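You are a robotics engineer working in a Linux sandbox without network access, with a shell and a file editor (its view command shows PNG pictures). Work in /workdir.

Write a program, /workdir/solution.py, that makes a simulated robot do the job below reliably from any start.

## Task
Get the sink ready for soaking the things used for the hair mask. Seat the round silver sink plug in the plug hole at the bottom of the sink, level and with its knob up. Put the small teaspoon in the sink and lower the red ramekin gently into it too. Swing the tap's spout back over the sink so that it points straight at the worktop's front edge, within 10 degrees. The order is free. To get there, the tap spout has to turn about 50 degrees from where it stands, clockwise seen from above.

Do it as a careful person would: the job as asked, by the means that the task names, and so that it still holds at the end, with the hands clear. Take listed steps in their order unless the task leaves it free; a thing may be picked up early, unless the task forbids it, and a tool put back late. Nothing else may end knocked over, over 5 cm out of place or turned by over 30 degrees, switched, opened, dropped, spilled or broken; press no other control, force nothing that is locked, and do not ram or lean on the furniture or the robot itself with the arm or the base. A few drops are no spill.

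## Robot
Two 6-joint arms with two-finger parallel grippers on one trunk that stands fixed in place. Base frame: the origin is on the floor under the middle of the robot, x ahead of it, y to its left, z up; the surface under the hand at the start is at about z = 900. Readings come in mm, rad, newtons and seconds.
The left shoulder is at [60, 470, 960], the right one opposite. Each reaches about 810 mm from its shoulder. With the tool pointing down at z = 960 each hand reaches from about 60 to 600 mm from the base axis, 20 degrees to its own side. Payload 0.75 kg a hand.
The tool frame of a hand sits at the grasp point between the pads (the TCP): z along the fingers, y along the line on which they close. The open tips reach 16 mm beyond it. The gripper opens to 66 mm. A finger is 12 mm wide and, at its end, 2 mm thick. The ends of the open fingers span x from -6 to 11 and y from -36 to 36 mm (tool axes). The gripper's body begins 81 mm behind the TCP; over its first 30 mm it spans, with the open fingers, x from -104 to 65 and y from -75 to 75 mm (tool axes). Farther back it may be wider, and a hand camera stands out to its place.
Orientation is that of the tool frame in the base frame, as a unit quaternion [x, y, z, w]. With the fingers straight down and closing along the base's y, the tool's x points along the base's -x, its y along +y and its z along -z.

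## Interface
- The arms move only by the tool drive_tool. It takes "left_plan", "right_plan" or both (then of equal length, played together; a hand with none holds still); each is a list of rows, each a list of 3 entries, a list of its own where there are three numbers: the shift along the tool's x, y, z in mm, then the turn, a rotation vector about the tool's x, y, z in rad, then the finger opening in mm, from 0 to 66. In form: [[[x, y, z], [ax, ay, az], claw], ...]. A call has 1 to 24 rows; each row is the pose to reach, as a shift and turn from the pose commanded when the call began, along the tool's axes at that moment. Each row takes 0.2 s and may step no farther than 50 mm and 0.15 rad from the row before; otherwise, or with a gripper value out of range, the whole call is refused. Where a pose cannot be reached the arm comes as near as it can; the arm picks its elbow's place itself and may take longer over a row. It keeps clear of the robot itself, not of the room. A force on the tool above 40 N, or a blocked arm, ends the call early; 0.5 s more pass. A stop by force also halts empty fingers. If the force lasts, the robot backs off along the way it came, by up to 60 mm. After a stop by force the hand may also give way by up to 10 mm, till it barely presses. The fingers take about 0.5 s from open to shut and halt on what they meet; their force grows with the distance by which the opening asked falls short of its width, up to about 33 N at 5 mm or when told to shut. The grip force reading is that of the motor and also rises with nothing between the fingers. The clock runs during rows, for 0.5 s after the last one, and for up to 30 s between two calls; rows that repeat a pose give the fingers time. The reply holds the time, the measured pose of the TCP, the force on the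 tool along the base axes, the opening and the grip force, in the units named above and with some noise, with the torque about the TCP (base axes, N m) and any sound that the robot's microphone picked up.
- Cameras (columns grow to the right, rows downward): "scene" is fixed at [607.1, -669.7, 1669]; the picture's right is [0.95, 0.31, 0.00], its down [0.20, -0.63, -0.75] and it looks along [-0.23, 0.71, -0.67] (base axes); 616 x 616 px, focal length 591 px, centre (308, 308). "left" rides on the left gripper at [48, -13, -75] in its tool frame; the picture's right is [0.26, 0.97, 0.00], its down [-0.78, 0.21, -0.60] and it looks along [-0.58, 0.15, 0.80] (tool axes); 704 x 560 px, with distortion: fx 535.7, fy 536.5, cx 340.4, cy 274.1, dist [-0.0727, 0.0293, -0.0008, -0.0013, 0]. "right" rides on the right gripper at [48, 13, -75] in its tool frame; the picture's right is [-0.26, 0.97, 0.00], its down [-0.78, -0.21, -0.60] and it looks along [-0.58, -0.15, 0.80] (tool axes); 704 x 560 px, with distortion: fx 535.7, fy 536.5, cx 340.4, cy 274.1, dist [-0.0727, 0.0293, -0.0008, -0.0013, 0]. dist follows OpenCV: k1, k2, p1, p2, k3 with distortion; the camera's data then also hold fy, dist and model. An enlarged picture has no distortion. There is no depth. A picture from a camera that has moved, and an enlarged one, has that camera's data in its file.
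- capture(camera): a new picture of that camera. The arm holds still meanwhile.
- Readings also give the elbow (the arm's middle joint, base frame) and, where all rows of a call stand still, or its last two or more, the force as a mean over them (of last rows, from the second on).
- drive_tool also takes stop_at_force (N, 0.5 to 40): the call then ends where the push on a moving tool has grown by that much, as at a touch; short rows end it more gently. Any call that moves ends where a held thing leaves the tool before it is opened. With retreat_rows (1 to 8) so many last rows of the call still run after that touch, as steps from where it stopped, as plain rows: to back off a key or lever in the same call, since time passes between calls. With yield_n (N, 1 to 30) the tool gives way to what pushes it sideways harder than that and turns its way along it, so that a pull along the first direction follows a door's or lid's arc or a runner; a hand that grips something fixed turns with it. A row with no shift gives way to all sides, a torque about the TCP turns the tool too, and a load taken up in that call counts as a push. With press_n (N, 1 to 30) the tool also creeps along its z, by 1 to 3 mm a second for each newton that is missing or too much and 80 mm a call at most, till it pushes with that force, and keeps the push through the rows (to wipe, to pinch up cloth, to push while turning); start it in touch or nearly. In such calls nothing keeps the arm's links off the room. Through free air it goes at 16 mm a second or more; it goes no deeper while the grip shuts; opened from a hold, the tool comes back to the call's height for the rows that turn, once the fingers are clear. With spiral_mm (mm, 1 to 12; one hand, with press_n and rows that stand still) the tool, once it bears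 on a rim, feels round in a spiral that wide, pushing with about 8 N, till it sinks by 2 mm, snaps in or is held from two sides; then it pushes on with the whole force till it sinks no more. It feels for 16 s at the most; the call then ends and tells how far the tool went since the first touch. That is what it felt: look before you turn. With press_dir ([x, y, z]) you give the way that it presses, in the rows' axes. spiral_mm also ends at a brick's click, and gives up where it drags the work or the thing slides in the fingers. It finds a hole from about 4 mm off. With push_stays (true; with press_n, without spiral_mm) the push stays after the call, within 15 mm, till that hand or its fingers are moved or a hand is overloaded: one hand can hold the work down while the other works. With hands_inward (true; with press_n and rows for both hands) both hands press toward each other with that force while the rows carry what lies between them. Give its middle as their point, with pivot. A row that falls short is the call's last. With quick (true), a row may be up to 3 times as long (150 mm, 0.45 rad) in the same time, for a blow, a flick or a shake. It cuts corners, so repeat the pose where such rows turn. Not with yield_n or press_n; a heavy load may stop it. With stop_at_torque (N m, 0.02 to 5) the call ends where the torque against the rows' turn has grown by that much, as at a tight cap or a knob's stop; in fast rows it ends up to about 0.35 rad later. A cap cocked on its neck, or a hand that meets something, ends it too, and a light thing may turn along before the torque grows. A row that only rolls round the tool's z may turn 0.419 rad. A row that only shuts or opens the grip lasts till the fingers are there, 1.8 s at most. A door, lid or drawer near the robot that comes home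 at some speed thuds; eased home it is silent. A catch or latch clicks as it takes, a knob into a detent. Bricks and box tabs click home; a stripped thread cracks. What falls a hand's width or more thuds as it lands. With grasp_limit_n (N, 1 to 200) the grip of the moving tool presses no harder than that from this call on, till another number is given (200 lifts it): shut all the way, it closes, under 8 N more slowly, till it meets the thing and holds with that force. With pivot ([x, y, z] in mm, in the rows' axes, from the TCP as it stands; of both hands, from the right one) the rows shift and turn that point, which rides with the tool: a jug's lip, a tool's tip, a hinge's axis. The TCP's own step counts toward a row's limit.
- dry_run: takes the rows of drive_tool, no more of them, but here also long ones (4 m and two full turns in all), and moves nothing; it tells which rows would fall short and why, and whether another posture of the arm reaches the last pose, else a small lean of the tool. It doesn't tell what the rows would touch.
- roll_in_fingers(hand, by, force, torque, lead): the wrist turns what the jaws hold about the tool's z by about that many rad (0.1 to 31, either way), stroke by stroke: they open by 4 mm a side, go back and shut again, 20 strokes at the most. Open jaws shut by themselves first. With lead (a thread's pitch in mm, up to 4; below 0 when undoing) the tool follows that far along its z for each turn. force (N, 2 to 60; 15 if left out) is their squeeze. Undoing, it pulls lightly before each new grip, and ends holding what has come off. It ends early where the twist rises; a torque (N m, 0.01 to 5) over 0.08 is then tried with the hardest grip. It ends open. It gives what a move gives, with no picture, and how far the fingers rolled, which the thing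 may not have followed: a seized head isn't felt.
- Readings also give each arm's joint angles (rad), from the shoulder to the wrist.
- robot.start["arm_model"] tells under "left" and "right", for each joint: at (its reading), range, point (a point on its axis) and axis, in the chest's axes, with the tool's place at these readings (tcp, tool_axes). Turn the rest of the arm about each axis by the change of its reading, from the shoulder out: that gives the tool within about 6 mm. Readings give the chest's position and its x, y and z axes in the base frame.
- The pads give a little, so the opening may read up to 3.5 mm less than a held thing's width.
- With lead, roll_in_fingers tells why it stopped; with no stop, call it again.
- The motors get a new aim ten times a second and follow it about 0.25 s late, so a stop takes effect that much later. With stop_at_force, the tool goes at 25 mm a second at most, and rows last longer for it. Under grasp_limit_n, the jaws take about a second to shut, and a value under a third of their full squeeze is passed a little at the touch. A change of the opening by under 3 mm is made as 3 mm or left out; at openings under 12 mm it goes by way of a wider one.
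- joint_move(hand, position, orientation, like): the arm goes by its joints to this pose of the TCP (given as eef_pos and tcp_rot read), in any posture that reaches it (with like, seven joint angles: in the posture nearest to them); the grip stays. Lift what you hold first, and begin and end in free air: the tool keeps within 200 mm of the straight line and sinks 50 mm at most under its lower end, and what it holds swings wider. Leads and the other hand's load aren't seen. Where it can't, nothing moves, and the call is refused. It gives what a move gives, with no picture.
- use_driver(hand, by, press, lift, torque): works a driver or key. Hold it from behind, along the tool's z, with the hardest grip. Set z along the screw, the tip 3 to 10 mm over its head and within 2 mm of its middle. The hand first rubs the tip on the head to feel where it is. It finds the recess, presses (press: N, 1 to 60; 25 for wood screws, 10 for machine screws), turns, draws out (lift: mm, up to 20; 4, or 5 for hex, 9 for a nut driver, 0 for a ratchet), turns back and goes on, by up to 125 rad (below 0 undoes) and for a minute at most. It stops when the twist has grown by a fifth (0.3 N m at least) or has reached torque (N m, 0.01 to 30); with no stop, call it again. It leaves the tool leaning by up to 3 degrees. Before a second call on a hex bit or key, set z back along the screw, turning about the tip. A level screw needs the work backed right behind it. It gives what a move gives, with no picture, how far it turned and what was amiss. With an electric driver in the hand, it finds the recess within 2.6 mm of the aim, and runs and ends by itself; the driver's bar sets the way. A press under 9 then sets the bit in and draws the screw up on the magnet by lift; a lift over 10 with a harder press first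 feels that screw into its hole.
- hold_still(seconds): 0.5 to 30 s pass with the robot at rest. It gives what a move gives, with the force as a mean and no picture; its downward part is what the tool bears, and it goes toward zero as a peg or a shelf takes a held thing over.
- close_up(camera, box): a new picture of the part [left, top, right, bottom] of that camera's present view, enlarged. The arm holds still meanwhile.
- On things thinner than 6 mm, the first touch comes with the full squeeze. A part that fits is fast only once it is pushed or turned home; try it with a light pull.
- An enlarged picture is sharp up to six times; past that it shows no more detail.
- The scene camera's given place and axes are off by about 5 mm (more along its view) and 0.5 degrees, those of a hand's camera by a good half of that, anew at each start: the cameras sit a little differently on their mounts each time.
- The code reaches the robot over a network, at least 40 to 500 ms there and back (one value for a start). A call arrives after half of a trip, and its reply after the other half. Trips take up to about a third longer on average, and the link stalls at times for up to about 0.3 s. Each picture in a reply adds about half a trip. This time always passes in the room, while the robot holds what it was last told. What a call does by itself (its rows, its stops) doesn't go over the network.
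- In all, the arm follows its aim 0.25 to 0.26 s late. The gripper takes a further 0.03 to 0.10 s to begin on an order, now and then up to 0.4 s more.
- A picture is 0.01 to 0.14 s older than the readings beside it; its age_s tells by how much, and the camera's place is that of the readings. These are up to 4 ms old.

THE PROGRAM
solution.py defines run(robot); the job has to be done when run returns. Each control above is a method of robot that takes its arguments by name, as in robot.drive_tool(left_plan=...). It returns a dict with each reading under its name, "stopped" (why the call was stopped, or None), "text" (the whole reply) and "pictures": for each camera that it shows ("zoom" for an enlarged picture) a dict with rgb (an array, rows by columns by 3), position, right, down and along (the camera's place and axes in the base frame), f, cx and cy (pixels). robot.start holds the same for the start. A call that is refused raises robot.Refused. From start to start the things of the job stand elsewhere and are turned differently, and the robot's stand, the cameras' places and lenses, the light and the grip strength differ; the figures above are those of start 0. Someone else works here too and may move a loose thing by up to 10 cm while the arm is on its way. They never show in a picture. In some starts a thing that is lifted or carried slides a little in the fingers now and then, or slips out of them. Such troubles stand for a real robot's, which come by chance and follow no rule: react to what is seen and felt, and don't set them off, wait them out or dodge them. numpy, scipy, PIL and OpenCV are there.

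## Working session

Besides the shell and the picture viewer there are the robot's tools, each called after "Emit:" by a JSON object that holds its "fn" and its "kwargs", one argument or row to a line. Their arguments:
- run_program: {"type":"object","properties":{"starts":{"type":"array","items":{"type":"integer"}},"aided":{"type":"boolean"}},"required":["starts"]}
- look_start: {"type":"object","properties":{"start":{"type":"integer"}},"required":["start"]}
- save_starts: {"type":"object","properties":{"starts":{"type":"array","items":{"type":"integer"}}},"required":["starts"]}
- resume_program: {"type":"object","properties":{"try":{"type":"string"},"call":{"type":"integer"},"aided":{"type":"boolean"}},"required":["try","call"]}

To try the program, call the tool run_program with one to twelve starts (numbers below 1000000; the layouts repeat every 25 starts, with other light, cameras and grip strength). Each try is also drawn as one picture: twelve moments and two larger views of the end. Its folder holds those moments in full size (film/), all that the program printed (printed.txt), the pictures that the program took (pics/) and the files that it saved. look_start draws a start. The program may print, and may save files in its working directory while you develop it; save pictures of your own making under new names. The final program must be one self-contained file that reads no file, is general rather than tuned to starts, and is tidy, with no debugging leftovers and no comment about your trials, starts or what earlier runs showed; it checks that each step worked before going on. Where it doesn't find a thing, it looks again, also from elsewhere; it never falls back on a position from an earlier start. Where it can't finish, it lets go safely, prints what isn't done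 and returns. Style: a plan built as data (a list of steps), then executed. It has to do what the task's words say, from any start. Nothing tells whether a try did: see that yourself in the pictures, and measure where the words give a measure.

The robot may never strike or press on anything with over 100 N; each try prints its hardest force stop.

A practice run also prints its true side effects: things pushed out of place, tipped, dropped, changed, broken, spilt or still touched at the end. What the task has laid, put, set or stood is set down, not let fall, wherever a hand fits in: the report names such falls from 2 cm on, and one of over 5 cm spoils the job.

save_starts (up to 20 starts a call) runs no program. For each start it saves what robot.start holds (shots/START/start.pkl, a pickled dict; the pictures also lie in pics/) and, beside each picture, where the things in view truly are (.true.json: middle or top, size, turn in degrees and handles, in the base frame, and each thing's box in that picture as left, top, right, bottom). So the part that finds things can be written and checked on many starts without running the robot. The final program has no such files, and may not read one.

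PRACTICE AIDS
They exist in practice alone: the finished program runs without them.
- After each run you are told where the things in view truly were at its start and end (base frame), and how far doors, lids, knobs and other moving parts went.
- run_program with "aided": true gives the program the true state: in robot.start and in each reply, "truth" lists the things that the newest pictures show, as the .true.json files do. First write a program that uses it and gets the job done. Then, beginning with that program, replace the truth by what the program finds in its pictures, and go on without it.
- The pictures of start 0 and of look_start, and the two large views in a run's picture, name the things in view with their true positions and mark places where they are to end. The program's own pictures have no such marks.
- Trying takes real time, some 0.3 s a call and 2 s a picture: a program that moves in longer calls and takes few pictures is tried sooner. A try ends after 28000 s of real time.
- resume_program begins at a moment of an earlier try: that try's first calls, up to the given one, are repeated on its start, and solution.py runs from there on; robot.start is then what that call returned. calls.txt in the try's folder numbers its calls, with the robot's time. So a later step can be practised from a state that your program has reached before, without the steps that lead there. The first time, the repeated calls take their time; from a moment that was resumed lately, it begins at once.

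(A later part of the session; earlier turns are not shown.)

View /tmp/a.png

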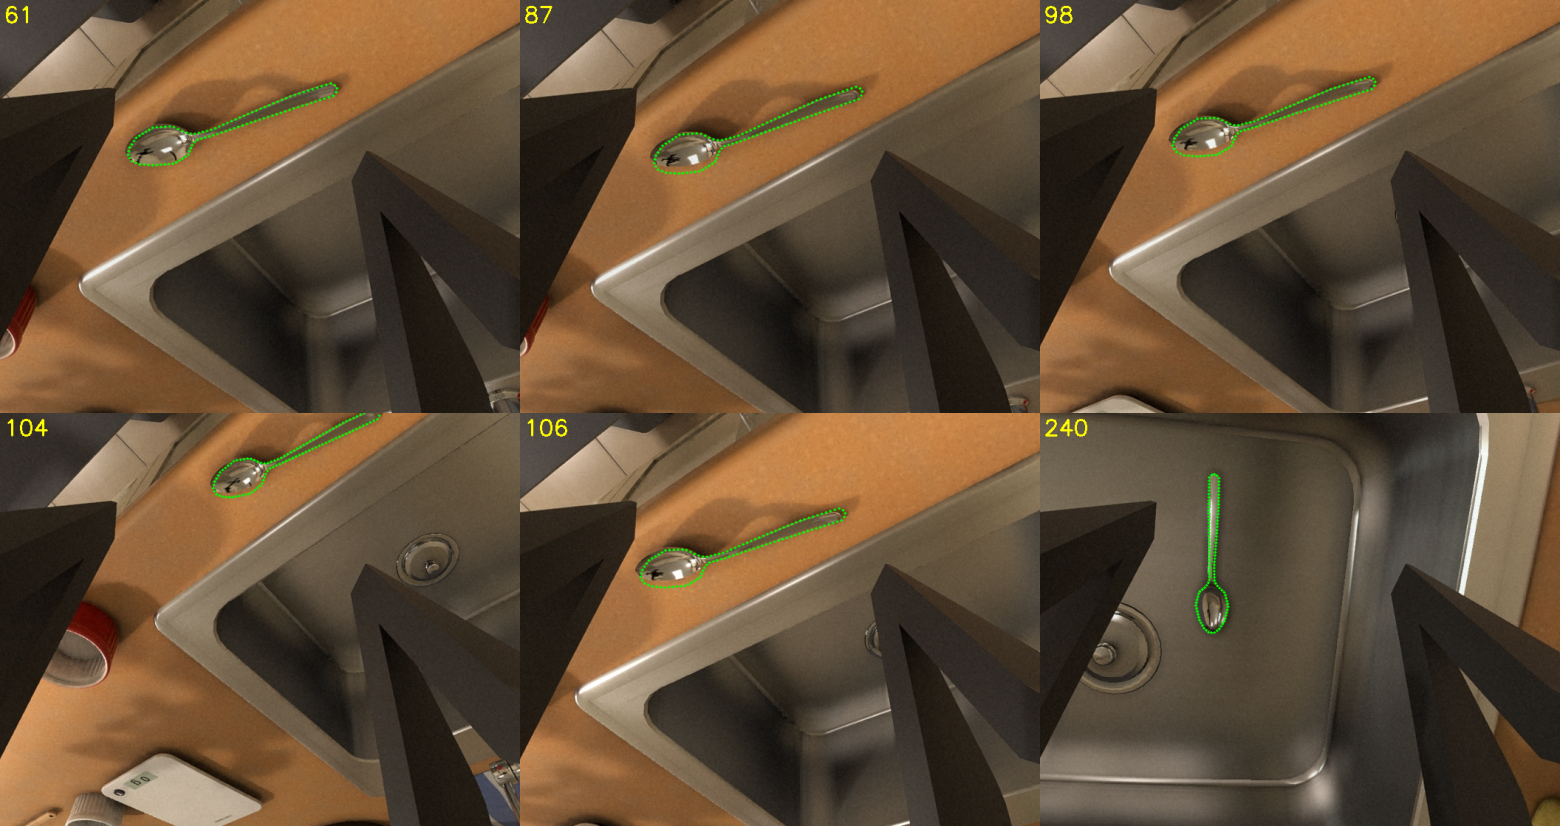

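```bash
cd /workdir && wc -l dev/main.py && grep -n "^def \|^class \|^    def " dev/main.py
```

```text
1085 dev/main.py
61:class Setback(Exception):
67:def about_z(angle):
71:def pointing(yaw, tilt=0.0):
76:def wrap(angle):
80:def bearing(vector):
84:def apart(a, b):
89:def level_pose(point, yaw=0.0):
93:def at_height(point, z):
97:def slid_to_height(pose, eye, z):
102:def outline(points, count, closed=False, girth=0.0):
109:    def at(s):
118:def ring(radius, z, count):
123:def frame(box, z, count):
145:class Thing:
175:def best_of(findings):
180:def sample(image, uv):
185:def edge_map(rgb):
198:def edge_field(edges, clear, blur):
205:class View:
208:    def __init__(self, picture):
219:    def project(self, points):
229:    def hide(self, points):
234:    def trace(self, shape, poses):
245:    def match(self, shape, poses, blur, least=0.45):
256:    def fit(self, shape, pose, spread, least=0.45):
272:    def search(self, shape, middle, half, yaws, scales, count, step=1.25, least=0.6):
306:    def redness(self, pose):
312:    def likeness(self, thing, pose):
319:    def fits(self, thing, middle, half, yaws=ALL_ROUND):
329:    def find(self, thing, middle, half):
334:    def find_part(self, thing, middle, half):
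342:class Hand:
345:    def __init__(self, robot, side):
355:    def read(self, reply):
361:    def heading(self, point):
364:    def reaches(self, point, axes, stretch=0.0):
375:    def facing(self, point):
380:    def attitude(self, point, axes):
385:    def within_reach(self, point, axes):
391:    def drive(self, poses):
413:    def move(self, point, axes=None, step=36.0):
425:    def nudge(self, shift, step=12.0):
428:    def settle(self, point, across=1.5, height=2.5):
438:    def rise(self, z):
445:    def travel(self, point, axes):
455:    def steer_down(self, point):
463:    def feel_down(self, expected, press=0.0):
483:    def set_gap(self, gap):
488:    def grip(self, widths):
497:    def look(self):
508:    def calibrate(self, view):
527:    def viewpoint(self, point, distance, axes):
534:class Sink:
535:    def __init__(self, hole, yaw):
539:    def point(self, x, y, z=0.0):
542:    def local(self, points):
545:    def inside(self, points, box):
550:    def holds(self, pose):
553:    def support(self, pose):
557:    def beneath(self, point):
561:    def behind_edge(self, pose):
564:    def spout(self, angle, points):
568:    def clearance(self, point, axes):
579:class Hold:
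588:class Job:
589:    def __init__(self, robot):
599:    def scene(self):
602:    def scene_close_up(self, scene, point, size):
612:    def look_at(self, hand, point, distance, tilts=UPRIGHT):
622:    def look_for(self, hand, thing, point, distance, half):
630:    def find_sink(self):
648:    def find_hole(self):
660:    def worktop_patches(self):
665:    def survey(self, things):
677:    def hand_for(self, thing, pose):
680:    def confirm(self, thing, half=70):
688:    def scan(self, thing, patches, last):
702:    def locate(self, thing):
722:    def park(self, hand):
728:    def make_room(self, worker):
734:    def grip_place(hand, thing, pose, yaw, tilt):
740:    def grasp(self, hand, thing, pose):
758:    def remeasure(self, hand, thing, half):
773:    def pick(self, hand, thing):
807:    def carry_height(self, thing, start, end):
816:    def carry(self, hold, target, yaw):
837:    def check_hold(hold):
843:    def free_spot(self, hold):
867:    def hand_across(self, thing):
877:    def fetch(self, thing):
886:    def take_plug(self):
897:    def plug_offset(self):
912:    def seat_plug(self):
927:    def check_plug(self):
932:    def put_in_sink(self, thing):
943:    def view_spout(self, aslant):
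960:    def measure_spout(self):
970:    def turn_spout(self):
998:    def swing_spout(self):
1007:    def give_up_hold(self):
1021:    def let_go(self):
1039:class Step:
1060:def attempt(job, step):
1074:def run(robot):
```

```bash
cd /workdir && sed -n 1,342p dev/main.py
```

```text
"""Get the sink ready for soaking: plug in its hole, teaspoon and red ramekin in the
sink, spout pointing at the worktop's front edge.

Things are found by laying their outlines over the edges in a picture. The hand
cameras measure them relative to the fingers, and touch tells when they are set down.
Lengths are in mm and angles in rad. A pose is [x, y, z, tilt x, tilt y, yaw].
"""
import itertools
from dataclasses import dataclass

import cv2
import numpy as np
from scipy.spatial.transform import Rotation

rad = np.radians
UP = np.array([0.0, 0.0, 1.0])

WORKTOP_Z = 900.0
TRAVEL_Z = WORKTOP_Z + 90       # the empty hand passes over everything on the worktop
OPEN = 66.0
HAND_LENGTH = 200.0             # from the wrist to the TCP
LINK_LENGTH = 303.0             # of the upper arm and of the forearm
WRIST_REACH = 572.0             # from the shoulder, with the elbow still bent
MAX_LEAN = 1.28                 # of the upper arm from upright, short of the shoulder's stop
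WRIST_BEND = (0.25, 2.1)        # a straight wrist would flip over

# The sink, measured from its plug hole: x towards the tap, y to the left.
SINK_DEPTH = 170.0
FLANGE = (-255, 250, -265, 265)
BOWL = (-213, 153, -225, 225)
FLOOR = (-205, 145, -217, 217)
FRONT_EDGE = -350.0
TAP_PIVOT = np.array([205.0, 0.0, 410.0])   # on the tap's axis, as high as the spout is gripped
SPOUT_RADIUS = 190.0
SPOUT_WIDTH = (12, 30)          # the openings that tell a good hold
SPOUT_DEPTH = 6.0               # held this far behind the TCP, since it rolls along the pads as it turns
SPOUT_TURN = rad(50)            # as the task gives it

PLUG_SEATED = 4.5               # a plug farther than this from the hole's middle is set again
PLUG_CREEP = 2.4                # how far the soft wrist carries the plug outward while pressing it down
SPOUT_STRAIGHT = rad(6)
ALL_ROUND = rad(np.arange(0, 360, 4))
UPRIGHT = (0, 10, 20, 30, 40)   # the tool's tilts for a look, in degrees, the best first
STEEP = (-25, -12, 0, 10)       # the same for looking down past the sink's front wall
OFF_THE_WALL = (0, -10, -20, -30)   # further tilts for taking a thing that lies near that wall
SCALES = (0.92, 0.96, 1, 1.04, 1.08)    # a round thing may be this much nearer or farther than thought

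# The gripper in its tool frame: the edges of the fingertips (x, z) and the hull of its body.
NEAR_FINGER = [(19.7, -14.4), (8.8, 16.5), (0.1, 16.5), (-1.7, 0.5)]
FAR_FINGER = [(-4.7, 2.4), (-1.0, 17.0), (8.4, 16.5), (14.6, -4.0)]
FINGER_PARTS = [
    [(-2, 0, 18), (10, 0, 18), (10, 4, 18), (-2, 4, 18),
     (33, 0, -45), (-14, 0, -45), (-14, 26, -45), (30, 20, -45)],
    [(33, 1, -45), (29, 1, -40), (29, 30, -40), (10, 30, -40), (10, 1, -40)],
]
HULL = np.array([(x, s * y, z) for s in (-1, 1) for x, y, z in [
    (4, 37, 16), (-15, 55, -50), (30, 55, -50), (-20, 75, -81), (35, 75, -81), (67, 25, -80),
    (-104, 22, -95), (-120, 22, -130), (-85, 22, -148), (-30, 30, -200), (30, 30, -200)]], float)


class Setback(Exception):
    """A move or a check failed; the step may be tried again."""


# ---------------------------------------------------------------- geometry

def about_z(angle):
    return Rotation.from_rotvec(angle * UP).as_matrix()


def pointing(yaw, tilt=0.0):
    """The tool's axes: fingers down, then raised by tilt towards the heading yaw."""
    return about_z(yaw) @ Rotation.from_rotvec([0, -tilt, 0]).as_matrix() @ np.diag([-1.0, 1.0, -1.0])


def wrap(angle):
    return (angle + np.pi) % (2 * np.pi) - np.pi


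def bearing(vector):
    return np.arctan2(vector[1], vector[0])


def apart(a, b):
    """The distance seen from above."""
    return float(np.hypot(a[0] - b[0], a[1] - b[1]))


def level_pose(point, yaw=0.0):
    return np.r_[point, 0.0, 0.0, yaw]


def at_height(point, z):
    return np.array([point[0], point[1], z])


def slid_to_height(pose, eye, z):
    """The pose slid along the line of sight to a known height."""
    return level_pose(eye + (pose[:3] - eye) * (z - eye[2]) / (pose[2] - eye[2]), pose[5])


def outline(points, count, closed=False, girth=0.0):
    """Rows of point, tangent and sideways offset, spaced evenly along a polyline."""
    points = np.array(points, float)
    if closed:
        points = np.vstack([points, points[:1]])
    along = np.r_[0, np.cumsum(np.linalg.norm(np.diff(points, axis=0), axis=1))]

    def at(s):
        return np.stack([np.interp(s, along, column) for column in points.T], 1)

    s = (np.arange(count) + 0.5) / count * along[-1]
    tangent = at(s + 1) - at(s - 1)
    tangent /= np.linalg.norm(tangent, axis=1, keepdims=True)
    return np.c_[at(s), tangent, np.full(count, girth)]


def ring(radius, z, count):
    a = np.linspace(0, 2 * np.pi, 120, endpoint=False)
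    return outline(np.c_[radius * np.cos(a), radius * np.sin(a), np.full(len(a), z)], count, True)


def frame(box, z, count):
    x0, x1, y0, y1 = box
    return outline([(x0, y0, z), (x1, y0, z), (x1, y1, z), (x0, y1, z)], count, True)


SINK_OUTLINE = np.vstack([frame(FLANGE, SINK_DEPTH + 2, 100), frame(BOWL, SINK_DEPTH + 2, 80)])
DRAIN_RIM = ring(45.5, 0.5, 70)
DRAIN_OUTLINE = np.vstack([DRAIN_RIM, ring(31, 0, 50), ring(20.5, 1.5, 40)])
PLUG_RIM, PLUG_KNOB = ring(34, 3.5, 70), ring(9.5, 23.5, 30)
SPOON_SIDE = np.array([(-70, 1.5, 2.5), (-67, 4.2, 2.5), (-42, 4.3, 3.5), (-12, 3, 7.5), (10, 2, 11),
                       (23, 2.3, 10), (27, 5, 10), (33, 11.5, 9.5), (45, 14.7, 9), (59, 11.5, 9),
                       (66.5, 6.8, 10.5), (70, 2.3, 11)])
SPOON_OUTLINE = outline(np.vstack([SPOON_SIDE, SPOON_SIDE[::-1] * [1, -1, 1]]), 110, True)
SPOON_ENDS = SPOON_OUTLINE[np.abs(SPOON_OUTLINE[:, 4]) > 0.45]     # what no straight edge mimics
SPOUT_AXIS = np.array([(0, 0, -130)]
                      + [(95 - 95 * np.cos(a), 0, 25 + 95 * np.sin(a)) for a in np.linspace(0, np.pi, 25)]
                      + [(SPOUT_RADIUS, 0, -25)])
SPOUT_OUTLINE = np.vstack([outline(SPOUT_AXIS, 70, girth=girth) for girth in (-10.3, 10.3)]
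                          + [outline([(SPOUT_RADIUS, -9, -25), (SPOUT_RADIUS, 9, -25)], 6)])


@dataclass(frozen=True, eq=False)
class Thing:
    name: str
    outline: np.ndarray     # what is matched in a picture, from the middle of its foot
    contour: np.ndarray     # its most marked, nearly flat part, for the wide search
    footprint: tuple        # circles (x, radius) that cover it
    height: float
    spot: tuple             # its place on the sink's open floor, if that is free
    grip_point: tuple       # where the thing's foot lies from the fingertips, for a level left hand
    grip_width: tuple       # the openings that tell a good hold
    grip_gap: float         # the opening just before the grip
    hover: float            # how far before the grip the hand takes its close look
    leeway: float = 2.5     # how far the fingers may be off to the side there
    tilts: tuple = (0, 7, 14, 20)   # of the tool when taking it, in degrees, the best first
    press: float = 0.0      # how far the hand pushes on once it has set it down
    is_round: bool = True


PLUG = Thing("plug", np.vstack([PLUG_RIM, ring(27.5, 6, 30), PLUG_KNOB]), PLUG_RIM,
             footprint=((0, 34),), height=27, spot=(-90, 0),
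             grip_point=(0, 0, -13), grip_width=(15, 24), grip_gap=OPEN, hover=32, tilts=(20, 26), press=7)
SPOON = Thing("teaspoon", SPOON_OUTLINE, np.vstack([SPOON_OUTLINE[::3], SPOON_ENDS]),
              footprint=((-60, 12), (-25, 12), (15, 12), (50, 22)), height=14, spot=(-75, 125),
              grip_point=(2, 0, 0), grip_width=(2.5, 12), grip_gap=24, hover=32, is_round=False)
RAMEKIN = Thing("red ramekin", ring(42.5, 45, 80), ring(42.5, 45, 60),
                footprint=((0, 45),), height=46, spot=(-90, -115),
                grip_point=(0, -42, -21), grip_width=(2.5, 12), grip_gap=44, hover=42, leeway=7)


# ---------------------------------------------------------------- pictures

def best_of(findings):
    """The (pose, match) that matches best."""
    return max(findings, key=lambda finding: finding[1])


def sample(image, uv):
    uv = uv.astype(np.float32)
    return cv2.remap(image, uv[..., 0], uv[..., 1], cv2.INTER_LINEAR)


def edge_map(rgb):
    """Thin edges as vectors at twice their normal's angle, so that their polarity drops out."""
    image = cv2.GaussianBlur(np.log(rgb.astype(np.float32) + 25), (0, 0), 1.0)
    gx, gy = cv2.Sobel(image, -1, 1, 0) / 8, cv2.Sobel(image, -1, 0, 1) / 8
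    a, b = (gx * gx - gy * gy).sum(2), 2 * (gx * gy).sum(2)
    energy, angle = np.hypot(a, b), 0.5 * np.arctan2(b, a)
    grid = np.dstack(np.meshgrid(np.arange(rgb.shape[1]), np.arange(rgb.shape[0])))
    step = np.dstack([np.cos(angle), np.sin(angle)])
    crest = (energy >= sample(energy, grid + step)) & (energy >= sample(energy, grid - step))
    weight = crest / (energy + 8 * np.median(energy) + 1e-4)
    return np.dstack([a * weight, b * weight]).astype(np.float32)


def edge_field(edges, clear, blur):
    """Edges widened by blur, with the mask of what can be seen as a third layer."""
    field = cv2.GaussianBlur(edges * clear[..., None], (0, 0), blur) * (2.5 * blur)
    field *= (clear / np.maximum(np.hypot(field[..., 0], field[..., 1]), 1))[..., None]
    return np.dstack([field, clear]).astype(np.float32)


class View:
    """A picture with its camera."""

    def __init__(self, picture):
        self.rgb = np.ascontiguousarray(picture["rgb"])
        self.eye = np.array(picture["position"], float)
        axes = np.array([picture["right"], picture["down"], picture["along"]], float).T
        self.axes = Rotation.from_matrix(axes).as_matrix()
        self.focal = np.array([picture["f"], picture.get("fy") or picture["f"]], float)
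        self.centre = np.array([picture["cx"], picture["cy"]], float) - 0.5
        self.dist = np.zeros(5) if picture.get("dist") is None else np.array(picture["dist"], float)
        self.clear = np.ones(self.rgb.shape[:2], np.float32)
        self.edges, self.fields = None, {}

    def project(self, points):
        q = (points - self.eye) @ self.axes
        x, y = (np.clip(q[..., k] / np.maximum(q[..., 2], 1.0), -2, 2) for k in (0, 1))
        k1, k2, p1, p2, k3 = self.dist
        r2 = x * x + y * y
        gain = 1 + r2 * (k1 + r2 * (k2 + r2 * k3))
        u = x * gain + 2 * p1 * x * y + p2 * (r2 + 2 * x * x)
        v = y * gain + 2 * p2 * x * y + p1 * (r2 + 2 * y * y)
        return np.stack([u, v], -1) * self.focal + self.centre

    def hide(self, points):
        """Leave out the part of the picture that these points span."""
        cv2.fillConvexPoly(self.clear, cv2.convexHull(self.project(points).astype(np.int32)), 0)
        self.fields = {}

    def trace(self, shape, poses):
        """The pixels and normals of an outline, for each pose."""
        turn = Rotation.from_rotvec(poses[:, 3:] * [1, 1, 0]) * Rotation.from_rotvec(poses[:, 3:] * UP)
        turn = turn.as_matrix().transpose(0, 2, 1)
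        points = shape[:, :3] @ turn + poses[:, None, :3]
        uv = self.project(points)
        normal = (self.project(points + shape[:, 3:6] @ turn) - uv)[..., ::-1] * [1, -1]
        normal /= np.linalg.norm(normal, axis=2, keepdims=True) + 1e-9
        depth = np.maximum((points - self.eye) @ self.axes[:, 2], 1)
        return uv + normal * (shape[:, 6] * self.focal[0] / depth)[..., None], normal

    def match(self, shape, poses, blur, least=0.45):
        """How well the edges bear out each pose, up to 1; least is the share that should show."""
        if self.edges is None:
            self.edges = edge_map(self.rgb)
        if blur not in self.fields:
            self.fields[blur] = edge_field(self.edges, self.clear, blur)
        uv, n = self.trace(shape, poses)
        f = sample(self.fields[blur], uv)
        hit = f[..., 0] * (n[..., 0] ** 2 - n[..., 1] ** 2) + f[..., 1] * 2 * n[..., 0] * n[..., 1]
        return hit.mean(1) / np.maximum(f[..., 2].mean(1), least)

    def fit(self, shape, pose, spread, least=0.45):
        """The best pose nearby and its match; spread is (across, along the sight line, tilt, yaw)."""
        rng = np.random.default_rng(0)
        basis = np.eye(6)
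        basis[:3, :3] = np.linalg.svd((pose[:3] + shape[:, 2].mean() * UP - self.eye)[None])[2][[1, 2, 0]]
        spread = np.array(spread, float)[[0, 0, 1, 2, 2, 3]] + 1e-6
        mean, cov = np.zeros(6), np.diag(spread ** 2)
        for blur in (5, 5, 3, 3, 3, 2, 2, 2, 1.2, 1.2, 1.2, 1.2):
            tries = mean + rng.standard_normal((300, 6)) @ np.linalg.cholesky(cov).T
            value = self.match(shape, pose + tries @ basis, blur, least)
            best = tries[np.argsort(0.004 * ((tries / spread) ** 2).sum(1) - value)[:30]]
            cov = 0.35 * cov + 0.65 * (best - mean).T @ (best - mean) / len(best)
            mean = best.mean(0)
        pose = pose + mean @ basis
        return pose, float(self.match(shape, pose[None], 2, least)[0])

    def search(self, shape, middle, half, yaws, scales, count, step=1.25, least=0.6):
        """The likeliest level poses of a flat outline within half (x, y) of middle."""
        height = shape[:, 2].mean()
        rim = int((np.hypot(shape[:, 0], shape[:, 1]).max() * max(scales) + 3) / step) + 1
        xs, ys = (middle[k] + step * np.arange(-int(half[k] / step) - rim, int(half[k] / step) + rim + 1)
                  for k in (0, 1))
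        plane = np.dstack(np.meshgrid(xs, ys) + (np.full((len(ys), len(xs)), middle[2] + height),))
        uv = self.project(plane)
        clear = cv2.erode((sample(self.clear, uv) > 0.99).astype(np.float32), np.ones((5, 5)))
        shrink = step * self.focal[0] / np.linalg.norm(middle - self.eye)
        above = sample(cv2.GaussianBlur(self.rgb, (0, 0), max(shrink / 3, 0.3)), uv)
        layers = cv2.split(edge_field(edge_map(above), clear, 1.5))
        rows, columns = len(ys) - 2 * rim, len(xs) - 2 * rim
        best, choice = np.full((rows, columns), -1.0), np.ones((rows, columns, 2))
        for yaw, scale in itertools.product(yaws, scales):
            turn = about_z(yaw)[:2, :2].T
            cells = np.round(shape[:, :2] @ turn * scale / step).astype(int) + rim
            hit, seen = np.zeros((2, rows, columns), np.float32)
            for (i, j), angle in zip(cells, 2 * bearing((shape[:, 3:5] @ turn).T)):
                a, b, shown = (layer[j:j + rows, i:i + columns] for layer in layers)
                hit -= a * np.float32(np.cos(angle)) + b * np.float32(np.sin(angle))
                seen += shown
            value = hit / np.maximum(seen, least * len(shape))
            choice[value > best] = yaw, scale
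            best = np.maximum(best, value)
        poses = []
        for _ in range(count):
            j, i = np.unravel_index(best.argmax(), best.shape)
            yaw, scale = choice[j, i]
            point = self.eye + (plane[j + rim, i + rim] - self.eye) / scale
            poses.append(level_pose(point - height * UP, yaw))
            cv2.circle(best, (int(i), int(j)), 8, -1, -1)
        return poses

    def redness(self, pose):
        """The share of a ramekin's outer wall, as it would stand at pose, that shows red."""
        wall = np.vstack([ring(r, z, 40) for r, z in ((44, 44), (44, 36), (43, 24), (42, 12))])
        colour = sample(self.rgb, self.trace(wall, pose[None])[0])[0].astype(float)
        return float(np.mean(colour[:, 0] > 2.3 * colour[:, 1] + 5))

    def likeness(self, thing, pose):
        """How far the picture shows what tells this thing from others of its outline, up to 1."""
        if thing is RAMEKIN:
            return float(self.redness(pose) >= 0.1)
        marks = SPOON_ENDS if thing is SPOON else PLUG_KNOB
        return min(1.0, 0.5 + float(self.match(marks, pose[None], 2)[0]))

    def fits(self, thing, middle, half, yaws=ALL_ROUND):
        """The likeliest poses of a thing's outline within half (x, y) of middle, with their matches."""
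        if thing.is_round:
            guesses = self.search(thing.contour, middle, half, (0,), SCALES, 3)
            spread = (1.5, 4, 0.03, 0)
        else:
            guesses = self.search(thing.contour, middle, half, yaws, (1,), 3, least=0.5)
            spread = (2, 2, 0.03, 0.03)
        return [self.fit(thing.outline, guess, spread) for guess in guesses]

    def find(self, thing, middle, half):
        """The best pose of a thing within half (x, y) of middle, and its match."""
        return best_of((pose, value * self.likeness(thing, pose))
                       for pose, value in self.fits(thing, middle, half))

    def find_part(self, thing, middle, half):
        """The same for a round thing that shows only in part, and so cannot tell its distance."""
        guesses = self.search(thing.contour, middle, half, (0,), (1,), 3)
        return best_of(self.fit(thing.outline, guess, (1.5, 1, 0.02, 0)) for guess in guesses)


# ---------------------------------------------------------------- one arm

class Hand:
```

```bash
cd /workdir && sed -n 342,733p dev/main.py
```

```text
class Hand:
    """An arm with its gripper and camera. `at` and `axes` are read; `aim` is commanded."""

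    def __init__(self, robot, side):
        self.robot, self.side = robot, side
        self.sign = 1 if side == "left" else -1
        self.shoulder = np.add(robot.start["chest position"], robot.start["arm_model"][side]["point"][1])
        self.read(robot.start)
        self.home = self.aim = (self.at, pointing(*self.attitude(self.at, self.axes)))
        self.gap = OPEN
        self.holding = False
        self.brightest, self.camera_shift, self.looks = 0, np.zeros(3), 0

    def read(self, reply):
        self.at = np.array(reply[f"{self.side}_eef_pos"], float)
        self.axes = Rotation.from_quat(reply[f"{self.side}_tcp_rot"]).as_matrix()
        self.force = np.array(reply[f"{self.side}_wrist_force"], float)
        self.opening = reply[f"{self.side}_opening"]

    def heading(self, point):
        return bearing(point - self.shoulder)

    def reaches(self, point, axes, stretch=0.0):
        """Whether the arm takes this pose with ease, or by stretching this much farther."""
        wrist = point - HAND_LENGTH * axes[:, 2] - self.shoulder
        span = np.linalg.norm(wrist)
        if span > WRIST_REACH + stretch:
            return False
        slope, fold = np.arccos(wrist[2] / span), np.arccos(span / (2 * LINK_LENGTH))
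        bend = np.pi - np.arctan2(axes[:, 2] @ about_z(bearing(wrist))[:, 0], -axes[2, 2]) - slope - fold
        margin = stretch / LINK_LENGTH
        return slope - fold <= MAX_LEAN + margin and WRIST_BEND[0] - margin <= bend <= WRIST_BEND[1] + margin

    def facing(self, point):
        """The tool's axes for holding something upright from the side."""
        options = [pointing(self.heading(point), rad(tilt)) for tilt in range(60, 83)]
        return next((axes for axes in options if self.reaches(point, axes)), options[-1])

    def attitude(self, point, axes):
        """The tool's heading, within half a turn of the arm's, and its tilt."""
        yaw = self.heading(point) + wrap(bearing(axes[:, 1]) - np.pi / 2 - self.heading(point))
        return np.array([yaw, np.arctan2(axes[:, 2] @ about_z(yaw)[:, 0], -axes[2, 2])])

    def within_reach(self, point, axes):
        """The point, drawn in level towards the shoulder as far as is needed."""
        inward = -about_z(self.heading(point))[:, 0]
        nearer = (point + distance * inward for distance in range(0, 300, 5))
        return next((place for place in nearer if self.reaches(place, axes, 12)), point)

    def drive(self, poses):
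        """Pass through commanded poses, one a row."""
        for first in range(0, len(poses), 24):
            part = poses[first:first + 24]
            origin, axes = self.aim
            rows = [[((point - origin) @ axes).tolist(),
                     Rotation.from_matrix(axes.T @ turned).as_rotvec().tolist(), self.gap]
                    for point, turned in part]
            reply = self.robot.drive_tool(**{f"{self.side}_plan": rows})
            self.read(reply)
            self.aim = part[-1]
            stop = reply["stopped"] or ("out of reach" in reply["text"] and "the arm fell short")
            if stop:
                self.aim = (self.at, self.axes)
                if "left the tool" not in stop:
                    raise Setback(stop)
                if self.holding:
                    self.holding = False
                    raise Setback("it slipped out of the fingers")
                self.move(*poses[-1])
                return

    def move(self, point, axes=None, step=36.0):
        """Go straight to a pose, starting and ending softly."""
        axes = self.aim[1] if axes is None else axes
        if not self.reaches(point, axes, 32):
            raise Setback("the place is out of reach")
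        origin, start = self.aim[0], self.attitude(*self.aim)
        turn = self.attitude(point, axes) - start
        rows = max(np.linalg.norm(point - origin) / step, np.linalg.norm(turn) / 0.12)
        share = np.linspace(0, 1, int(np.ceil(1.5 * rows + 1e-6)) + 1)[1:]
        self.drive([(origin + s * (point - origin), pointing(*(start + s * turn)))
                    for s in share * share * (3 - 2 * share)])

    def nudge(self, shift, step=12.0):
        self.move(self.aim[0] + shift, step=step)

    def settle(self, point, across=1.5, height=2.5):
        """Work off what the soft joints leave between the tool and a point."""
        for _ in range(7):
            error = point - self.at
            if apart(point, self.at) <= across and abs(error[2]) <= height:
                return
            if np.linalg.norm(self.aim[0] - self.at) > 40:
                raise Setback("the hand is held up")
            self.nudge(0.8 * error * [1, 1, abs(error[2]) > height])

    def rise(self, z):
        """Go up till the tool reads this height."""
        for _ in range(5):
            if self.at[2] > z - 3:
                return
            self.move(self.within_reach(self.aim[0] + (z - self.at[2] + 3) * UP, self.aim[1]), step=14)

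    def travel(self, point, axes):
        """Take the empty hand to a pose by way of the free air over the worktop."""
        turn = self.attitude(point, axes) - self.attitude(*self.aim)
        if apart(point, self.at) > 60 or abs(turn[0]) > 0.6:
            if self.at[2] < TRAVEL_Z - 15:
                self.move(self.within_reach(at_height(self.aim[0], TRAVEL_Z), self.aim[1]))
            if point[2] < TRAVEL_Z - 15:
                self.move(self.within_reach(at_height(point, TRAVEL_Z), axes), axes)
        self.move(point, axes)

    def steer_down(self, point):
        """Sink to a point in small steps, steering against the drift of the soft joints."""
        for _ in range(25):
            error = point - self.at
            if error[2] > -1.5 or self.force[2] > 15:
                return
            self.nudge(at_height(0.6 * error, max(error[2], -4)))

    def feel_down(self, expected, press=0.0):
        """Step down till the tool stalls at about this height, aim deeper by press, then ease off."""
        heights, free = [self.at[2]], []
        for _ in range(45):
            self.nudge(-2 * UP)
            heights.append(self.at[2])
            steps = 3 if self.at[2] < expected + 8 else 4
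            pushing = self.force[2] > (np.median(free) + 7 if len(free) > 1 else 18)
            stalled = len(free) > 1 and len(heights) > steps and heights[-1 - steps] - heights[-1] < 1.6
            if pushing or stalled or self.at[2] - self.aim[0][2] > 20:
                if press:
                    self.nudge(-press * UP - 1.5 * about_z(self.heading(self.at))[:, 0], step=3)
                self.move(self.at, self.axes)
                return
            if self.at[2] < expected - 20:
                break
            if heights[-2] - heights[-1] > 1.2:
                free.append(self.force[2])
        raise Setback("no support was felt")

    def set_gap(self, gap):
        self.gap = gap
        self.holding = self.holding and gap == 0
        self.drive([self.aim] * 3)

    def grip(self, widths):
        """Shut the fingers; let go again unless they halt between these widths."""
        before = self.gap
        self.set_gap(0.0)
        width = self.opening
        if not widths[0] <= width <= widths[1]:
            self.set_gap(before)
            raise Setback(f"the fingers shut to {width:.1f} mm")

    def look(self):
        """A picture from this hand, with the fingers masked and the camera placed by them."""
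        view = View(self.robot.capture(camera=self.side)["pictures"][self.side])
        if self.opening > OPEN - 1 and self.looks < 6:
            self.calibrate(view)
        view.eye = view.eye + self.axes @ self.camera_shift
        for part, sign in itertools.product(FINGER_PARTS, (-1, 1)):
            corners = (np.array(part) + [0, self.opening / 2 - 1, 0]) * [1, sign, 1]
            view.hide(self.at + corners @ self.axes.T)
        return view

    def calibrate(self, view):
        """Find how the camera sits on its mount from where the dark fingertips show."""
        self.looks += 1
        self.brightest = np.maximum(self.brightest, view.rgb.astype(np.float32).mean(2))
        light = cv2.GaussianBlur(np.log(self.brightest + 15), (0, 0), 1.0)
        tips = np.vstack([outline([(x, y * self.sign, z) for x, z in finger], 50)
                          for finger, y in ((NEAR_FINGER, -OPEN / 2), (FAR_FINGER, OPEN / 2))])
        points = self.at + tips[:, :3] @ self.axes.T
        outward = (view.project(points + tips[:, 3:6] @ self.axes.T) - view.project(points))[:, ::-1]
        outward *= [self.sign, -self.sign] / np.linalg.norm(outward, axis=1, keepdims=True)
        grid = np.array(list(itertools.product(range(-7, 8), range(-7, 8), range(-12, 13))))
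        shift = np.zeros(3)
        for step, width in ((1.0, 4), (0.3, 2), (0.1, 1.5)):
            shifts = shift + step * grid
            uv = view.project(points - (shifts @ self.axes.T)[:, None])
            contrast = sample(light, uv + width * outward) - sample(light, uv - width * outward)
            shift = shifts[np.tanh(contrast / 0.4).mean(1).argmax()]
        self.camera_shift = shift

    def viewpoint(self, point, distance, axes):
        """Where the TCP stands when the camera has the point between the fingers."""
        return point - axes @ [48 - 0.5 * distance, 0, distance - 75]


# ---------------------------------------------------------------- the sink

class Sink:
    def __init__(self, hole, yaw):
        self.hole, self.yaw = hole, yaw
        self.spout_angle = SPOUT_TURN

    def point(self, x, y, z=0.0):
        return self.hole + about_z(self.yaw) @ [x, y, z]

    def local(self, points):
        return (points - self.hole) @ about_z(self.yaw)

    def inside(self, points, box):
        """How far points lie inside a box, seen from above."""
        x, y = self.local(points)[..., 0], self.local(points)[..., 1]
        return np.minimum(np.minimum(x - box[0], box[1] - x), np.minimum(y - box[2], box[3] - y))

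    def holds(self, pose):
        return pose[2] < WORKTOP_Z - SINK_DEPTH / 2 and self.inside(pose[:3], BOWL) > 0

    def support(self, pose):
        """The point under a thing, on the sink's floor or on the worktop."""
        return at_height(pose, self.hole[2] if self.holds(pose) else WORKTOP_Z)

    def beneath(self, point):
        """Where a thing lands that is let go at this point."""
        return at_height(point, self.hole[2] if self.inside(point, BOWL) > 0 else WORKTOP_Z)

    def behind_edge(self, pose):
        return self.local(pose[:3])[0] > FRONT_EDGE + 5

    def spout(self, angle, points):
        """Points of the spout when it stands this far anticlockwise from straight."""
        return self.point(*TAP_PIVOT) + points @ about_z(self.yaw + np.pi + angle).T

    def clearance(self, point, axes):
        """The gripper's least distance from the sink's walls, and from the spout on its way down."""
        hull = point + HULL @ axes.T
        walls = np.maximum(self.inside(hull, FLOOR), hull[:, 2] - WORKTOP_Z).min()
        spout = self.spout(self.spout_angle, SPOUT_AXIS)
        return min(walls, np.linalg.norm((hull[:, None] - spout)[..., :2], axis=2).min() - 30)


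# ---------------------------------------------------------------- the job

@dataclass(frozen=True)
class Hold:
    """A thing in a hand: the tool's heading and tilt at the grip, and the thing's turn from that heading."""
    hand: Hand
    thing: Thing
    yaw: float
    tilt: float
    twist: float


class Job:
    def __init__(self, robot):
        self.robot = robot
        self.left, self.right = Hand(robot, "left"), Hand(robot, "right")
        self.sink = None
        self.seen = {}          # each thing's last known pose
        self.hold = None        # what is on its way
        self.strays = set()     # what left the fingers before it was set down in its place

    # -- finding

    def scene(self):
        return View(self.robot.capture(camera="scene")["pictures"]["scene"])

    def scene_close_up(self, scene, point, size):
        """An enlarged scene picture, this many mm across, or None if the point is out of view."""
        uv, limits = scene.project(point), np.array(scene.rgb.shape[1::-1])
        half = min(size / 2 * scene.focal[0] / np.linalg.norm(point - scene.eye), limits.min() / 2)
        if np.any(np.abs(uv - limits / 2) > limits / 2 + half / 2):
            return None
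        uv = np.clip(uv, half, limits - half)
        box = [int(c) for c in np.r_[uv - half, uv + half]]
        return View(self.robot.close_up(camera="scene", box=box)["pictures"]["zoom"])

    def look_at(self, hand, point, distance, tilts=UPRIGHT):
        """A picture of a point, with the first of these tilts that is free and within reach."""
        for farther, tilt, swing in itertools.product((0, 80, 160), tilts, (0, 30, -30, 60, -60)):
            axes = pointing(hand.heading(point) + rad(swing), rad(tilt))
            place = hand.viewpoint(point, distance + farther, axes)
            if hand.reaches(place, axes) and (self.sink is None or self.sink.clearance(place, axes) > 15):
                hand.travel(place, axes)
                return hand.look()
        raise Setback("there is no free place to look from")

    def look_for(self, hand, thing, point, distance, half):
        """The thing's best pose within half of a point, and its match, in a picture from this hand."""
        self.make_room(hand)
        behind_wall = self.sink.holds(point) and self.sink.local(point)[0] < FLOOR[0] + 100
        view = self.look_at(hand, point + thing.height / 2 * UP, distance, STEEP if behind_wall else UPRIGHT)
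        pose, value = view.find(thing, point, (half, half))
        return pose, value * self.sink.behind_edge(pose)

    def find_sink(self):
        """Find the sink by its rim, then the plug hole from close by."""
        middle, half = np.array([600.0, 200.0, WORKTOP_Z - SINK_DEPTH]), (250, 400)
        views = [self.scene] + [lambda y=y: self.look_at(self.left, np.array([480.0, y, WORKTOP_Z]), 360)
                                for y in (350, 200)]
        yaws = rad(np.arange(-20, 21, 2))
        self.sink = None
        for take in views:
            view = take()
            guess = view.search(SINK_OUTLINE, middle, half, yaws, (1,), 1, step=4, least=0.4)[0]
            pose, value = view.fit(SINK_OUTLINE, guess, (4, 0.5, 0.002, 0.015), least=0.35)
            if value > 0.35:
                self.sink = Sink(at_height(pose, middle[2]), pose[5])
                if self.find_hole():
                    return
                self.sink = None
        raise Setback("the sink was not found")

    def find_hole(self):
        """Close in on the plug hole, with the hand held as it will be for the plug."""
        hand = self.left
        for distance, half in ((300, 60), (165, 30), (125, 15)):
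            view = self.look_at(hand, self.sink.hole, distance, PLUG.tilts)
            guess = view.search(DRAIN_OUTLINE, self.sink.hole, (half, half), (0,), SCALES, 1)[0]
            pose, value = view.fit(DRAIN_OUTLINE, guess, (1.5, 4, 0.03, 0))
            if value < 0.6:
                return False
            self.sink.hole = pose[:3]
        return True

    def worktop_patches(self):
        """The middles of the patches of worktop in front of the sink and beside it."""
        return [at_height(self.sink.point(x, y), WORKTOP_Z) for x, y in
                ((-280, 200), (-280, 30), (-280, -140), (-270, -310), (-270, -480), (-140, -340), (-140, -480))]

    def survey(self, things):
        """Note where the scene camera shows these things on the worktop."""
        scene, best = self.scene(), {}
        for patch in self.worktop_patches():
            view = self.scene_close_up(scene, patch, 330)
            for thing in things if view else ():
                pose, value = view.find(thing, patch, (85, 95))
                pose = slid_to_height(pose, view.eye, WORKTOP_Z)
                if value > best.get(thing, 0.45) and self.sink.behind_edge(pose):
                    best[thing], self.seen[thing] = value, pose
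        return set(best)

    def hand_for(self, thing, pose):
        return self.left if self.sink.holds(pose) or self.grasp(self.left, thing, pose) else self.right

    def confirm(self, thing, half=70):
        """Look from close by where the thing was last seen; tell whether it is there."""
        last = self.seen[thing]
        pose, value = self.look_for(self.hand_for(thing, last), thing, self.sink.support(last), 230, half)
        if value > 0.6:
            self.seen[thing] = pose
        return value > 0.6

    def scan(self, thing, patches, last):
        """Search patch by patch with the hands, from the last known place outward."""
        for patch in sorted(patches, key=lambda patch: 0 if last is None else apart(patch, last)):
            hand = self.left if apart(patch, self.left.shoulder) < 660 else self.right
            try:
                pose, value = self.look_for(hand, thing, patch, 320, 110)
            except Setback:
                continue
            if value > 0.45:
                self.seen[thing] = pose
                if self.confirm(thing):
                    return True
        return False

    def locate(self, thing):
        """Find a thing: where it was, in the scene picture, or by searching with the hands."""
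        if thing in self.seen and self.confirm(thing):
            return
        last = self.seen.get(thing)
        floor = [self.sink.point(x, y) for x in (-110, 50) for y in (-130, 0, 130)]
        if last is not None and self.sink.holds(last):
            if self.scan(thing, floor, last):
                return
            floor = []
        self.make_room(None)
        if self.survey([thing]) and self.confirm(thing):
            return
        if self.scan(thing, self.worktop_patches() + floor, last):
            return
        self.seen.pop(thing, None)
        raise Setback(f"the {thing.name} was not found")

    # -- handling

    def park(self, hand):
        if hand.gap != OPEN:
            hand.set_gap(OPEN)
        if np.linalg.norm(hand.at - hand.home[0]) > 30:
            hand.travel(*hand.home)

    def make_room(self, worker):
        for hand in (self.left, self.right):
            if hand is not worker:
                self.park(hand)

    @staticmethod
```

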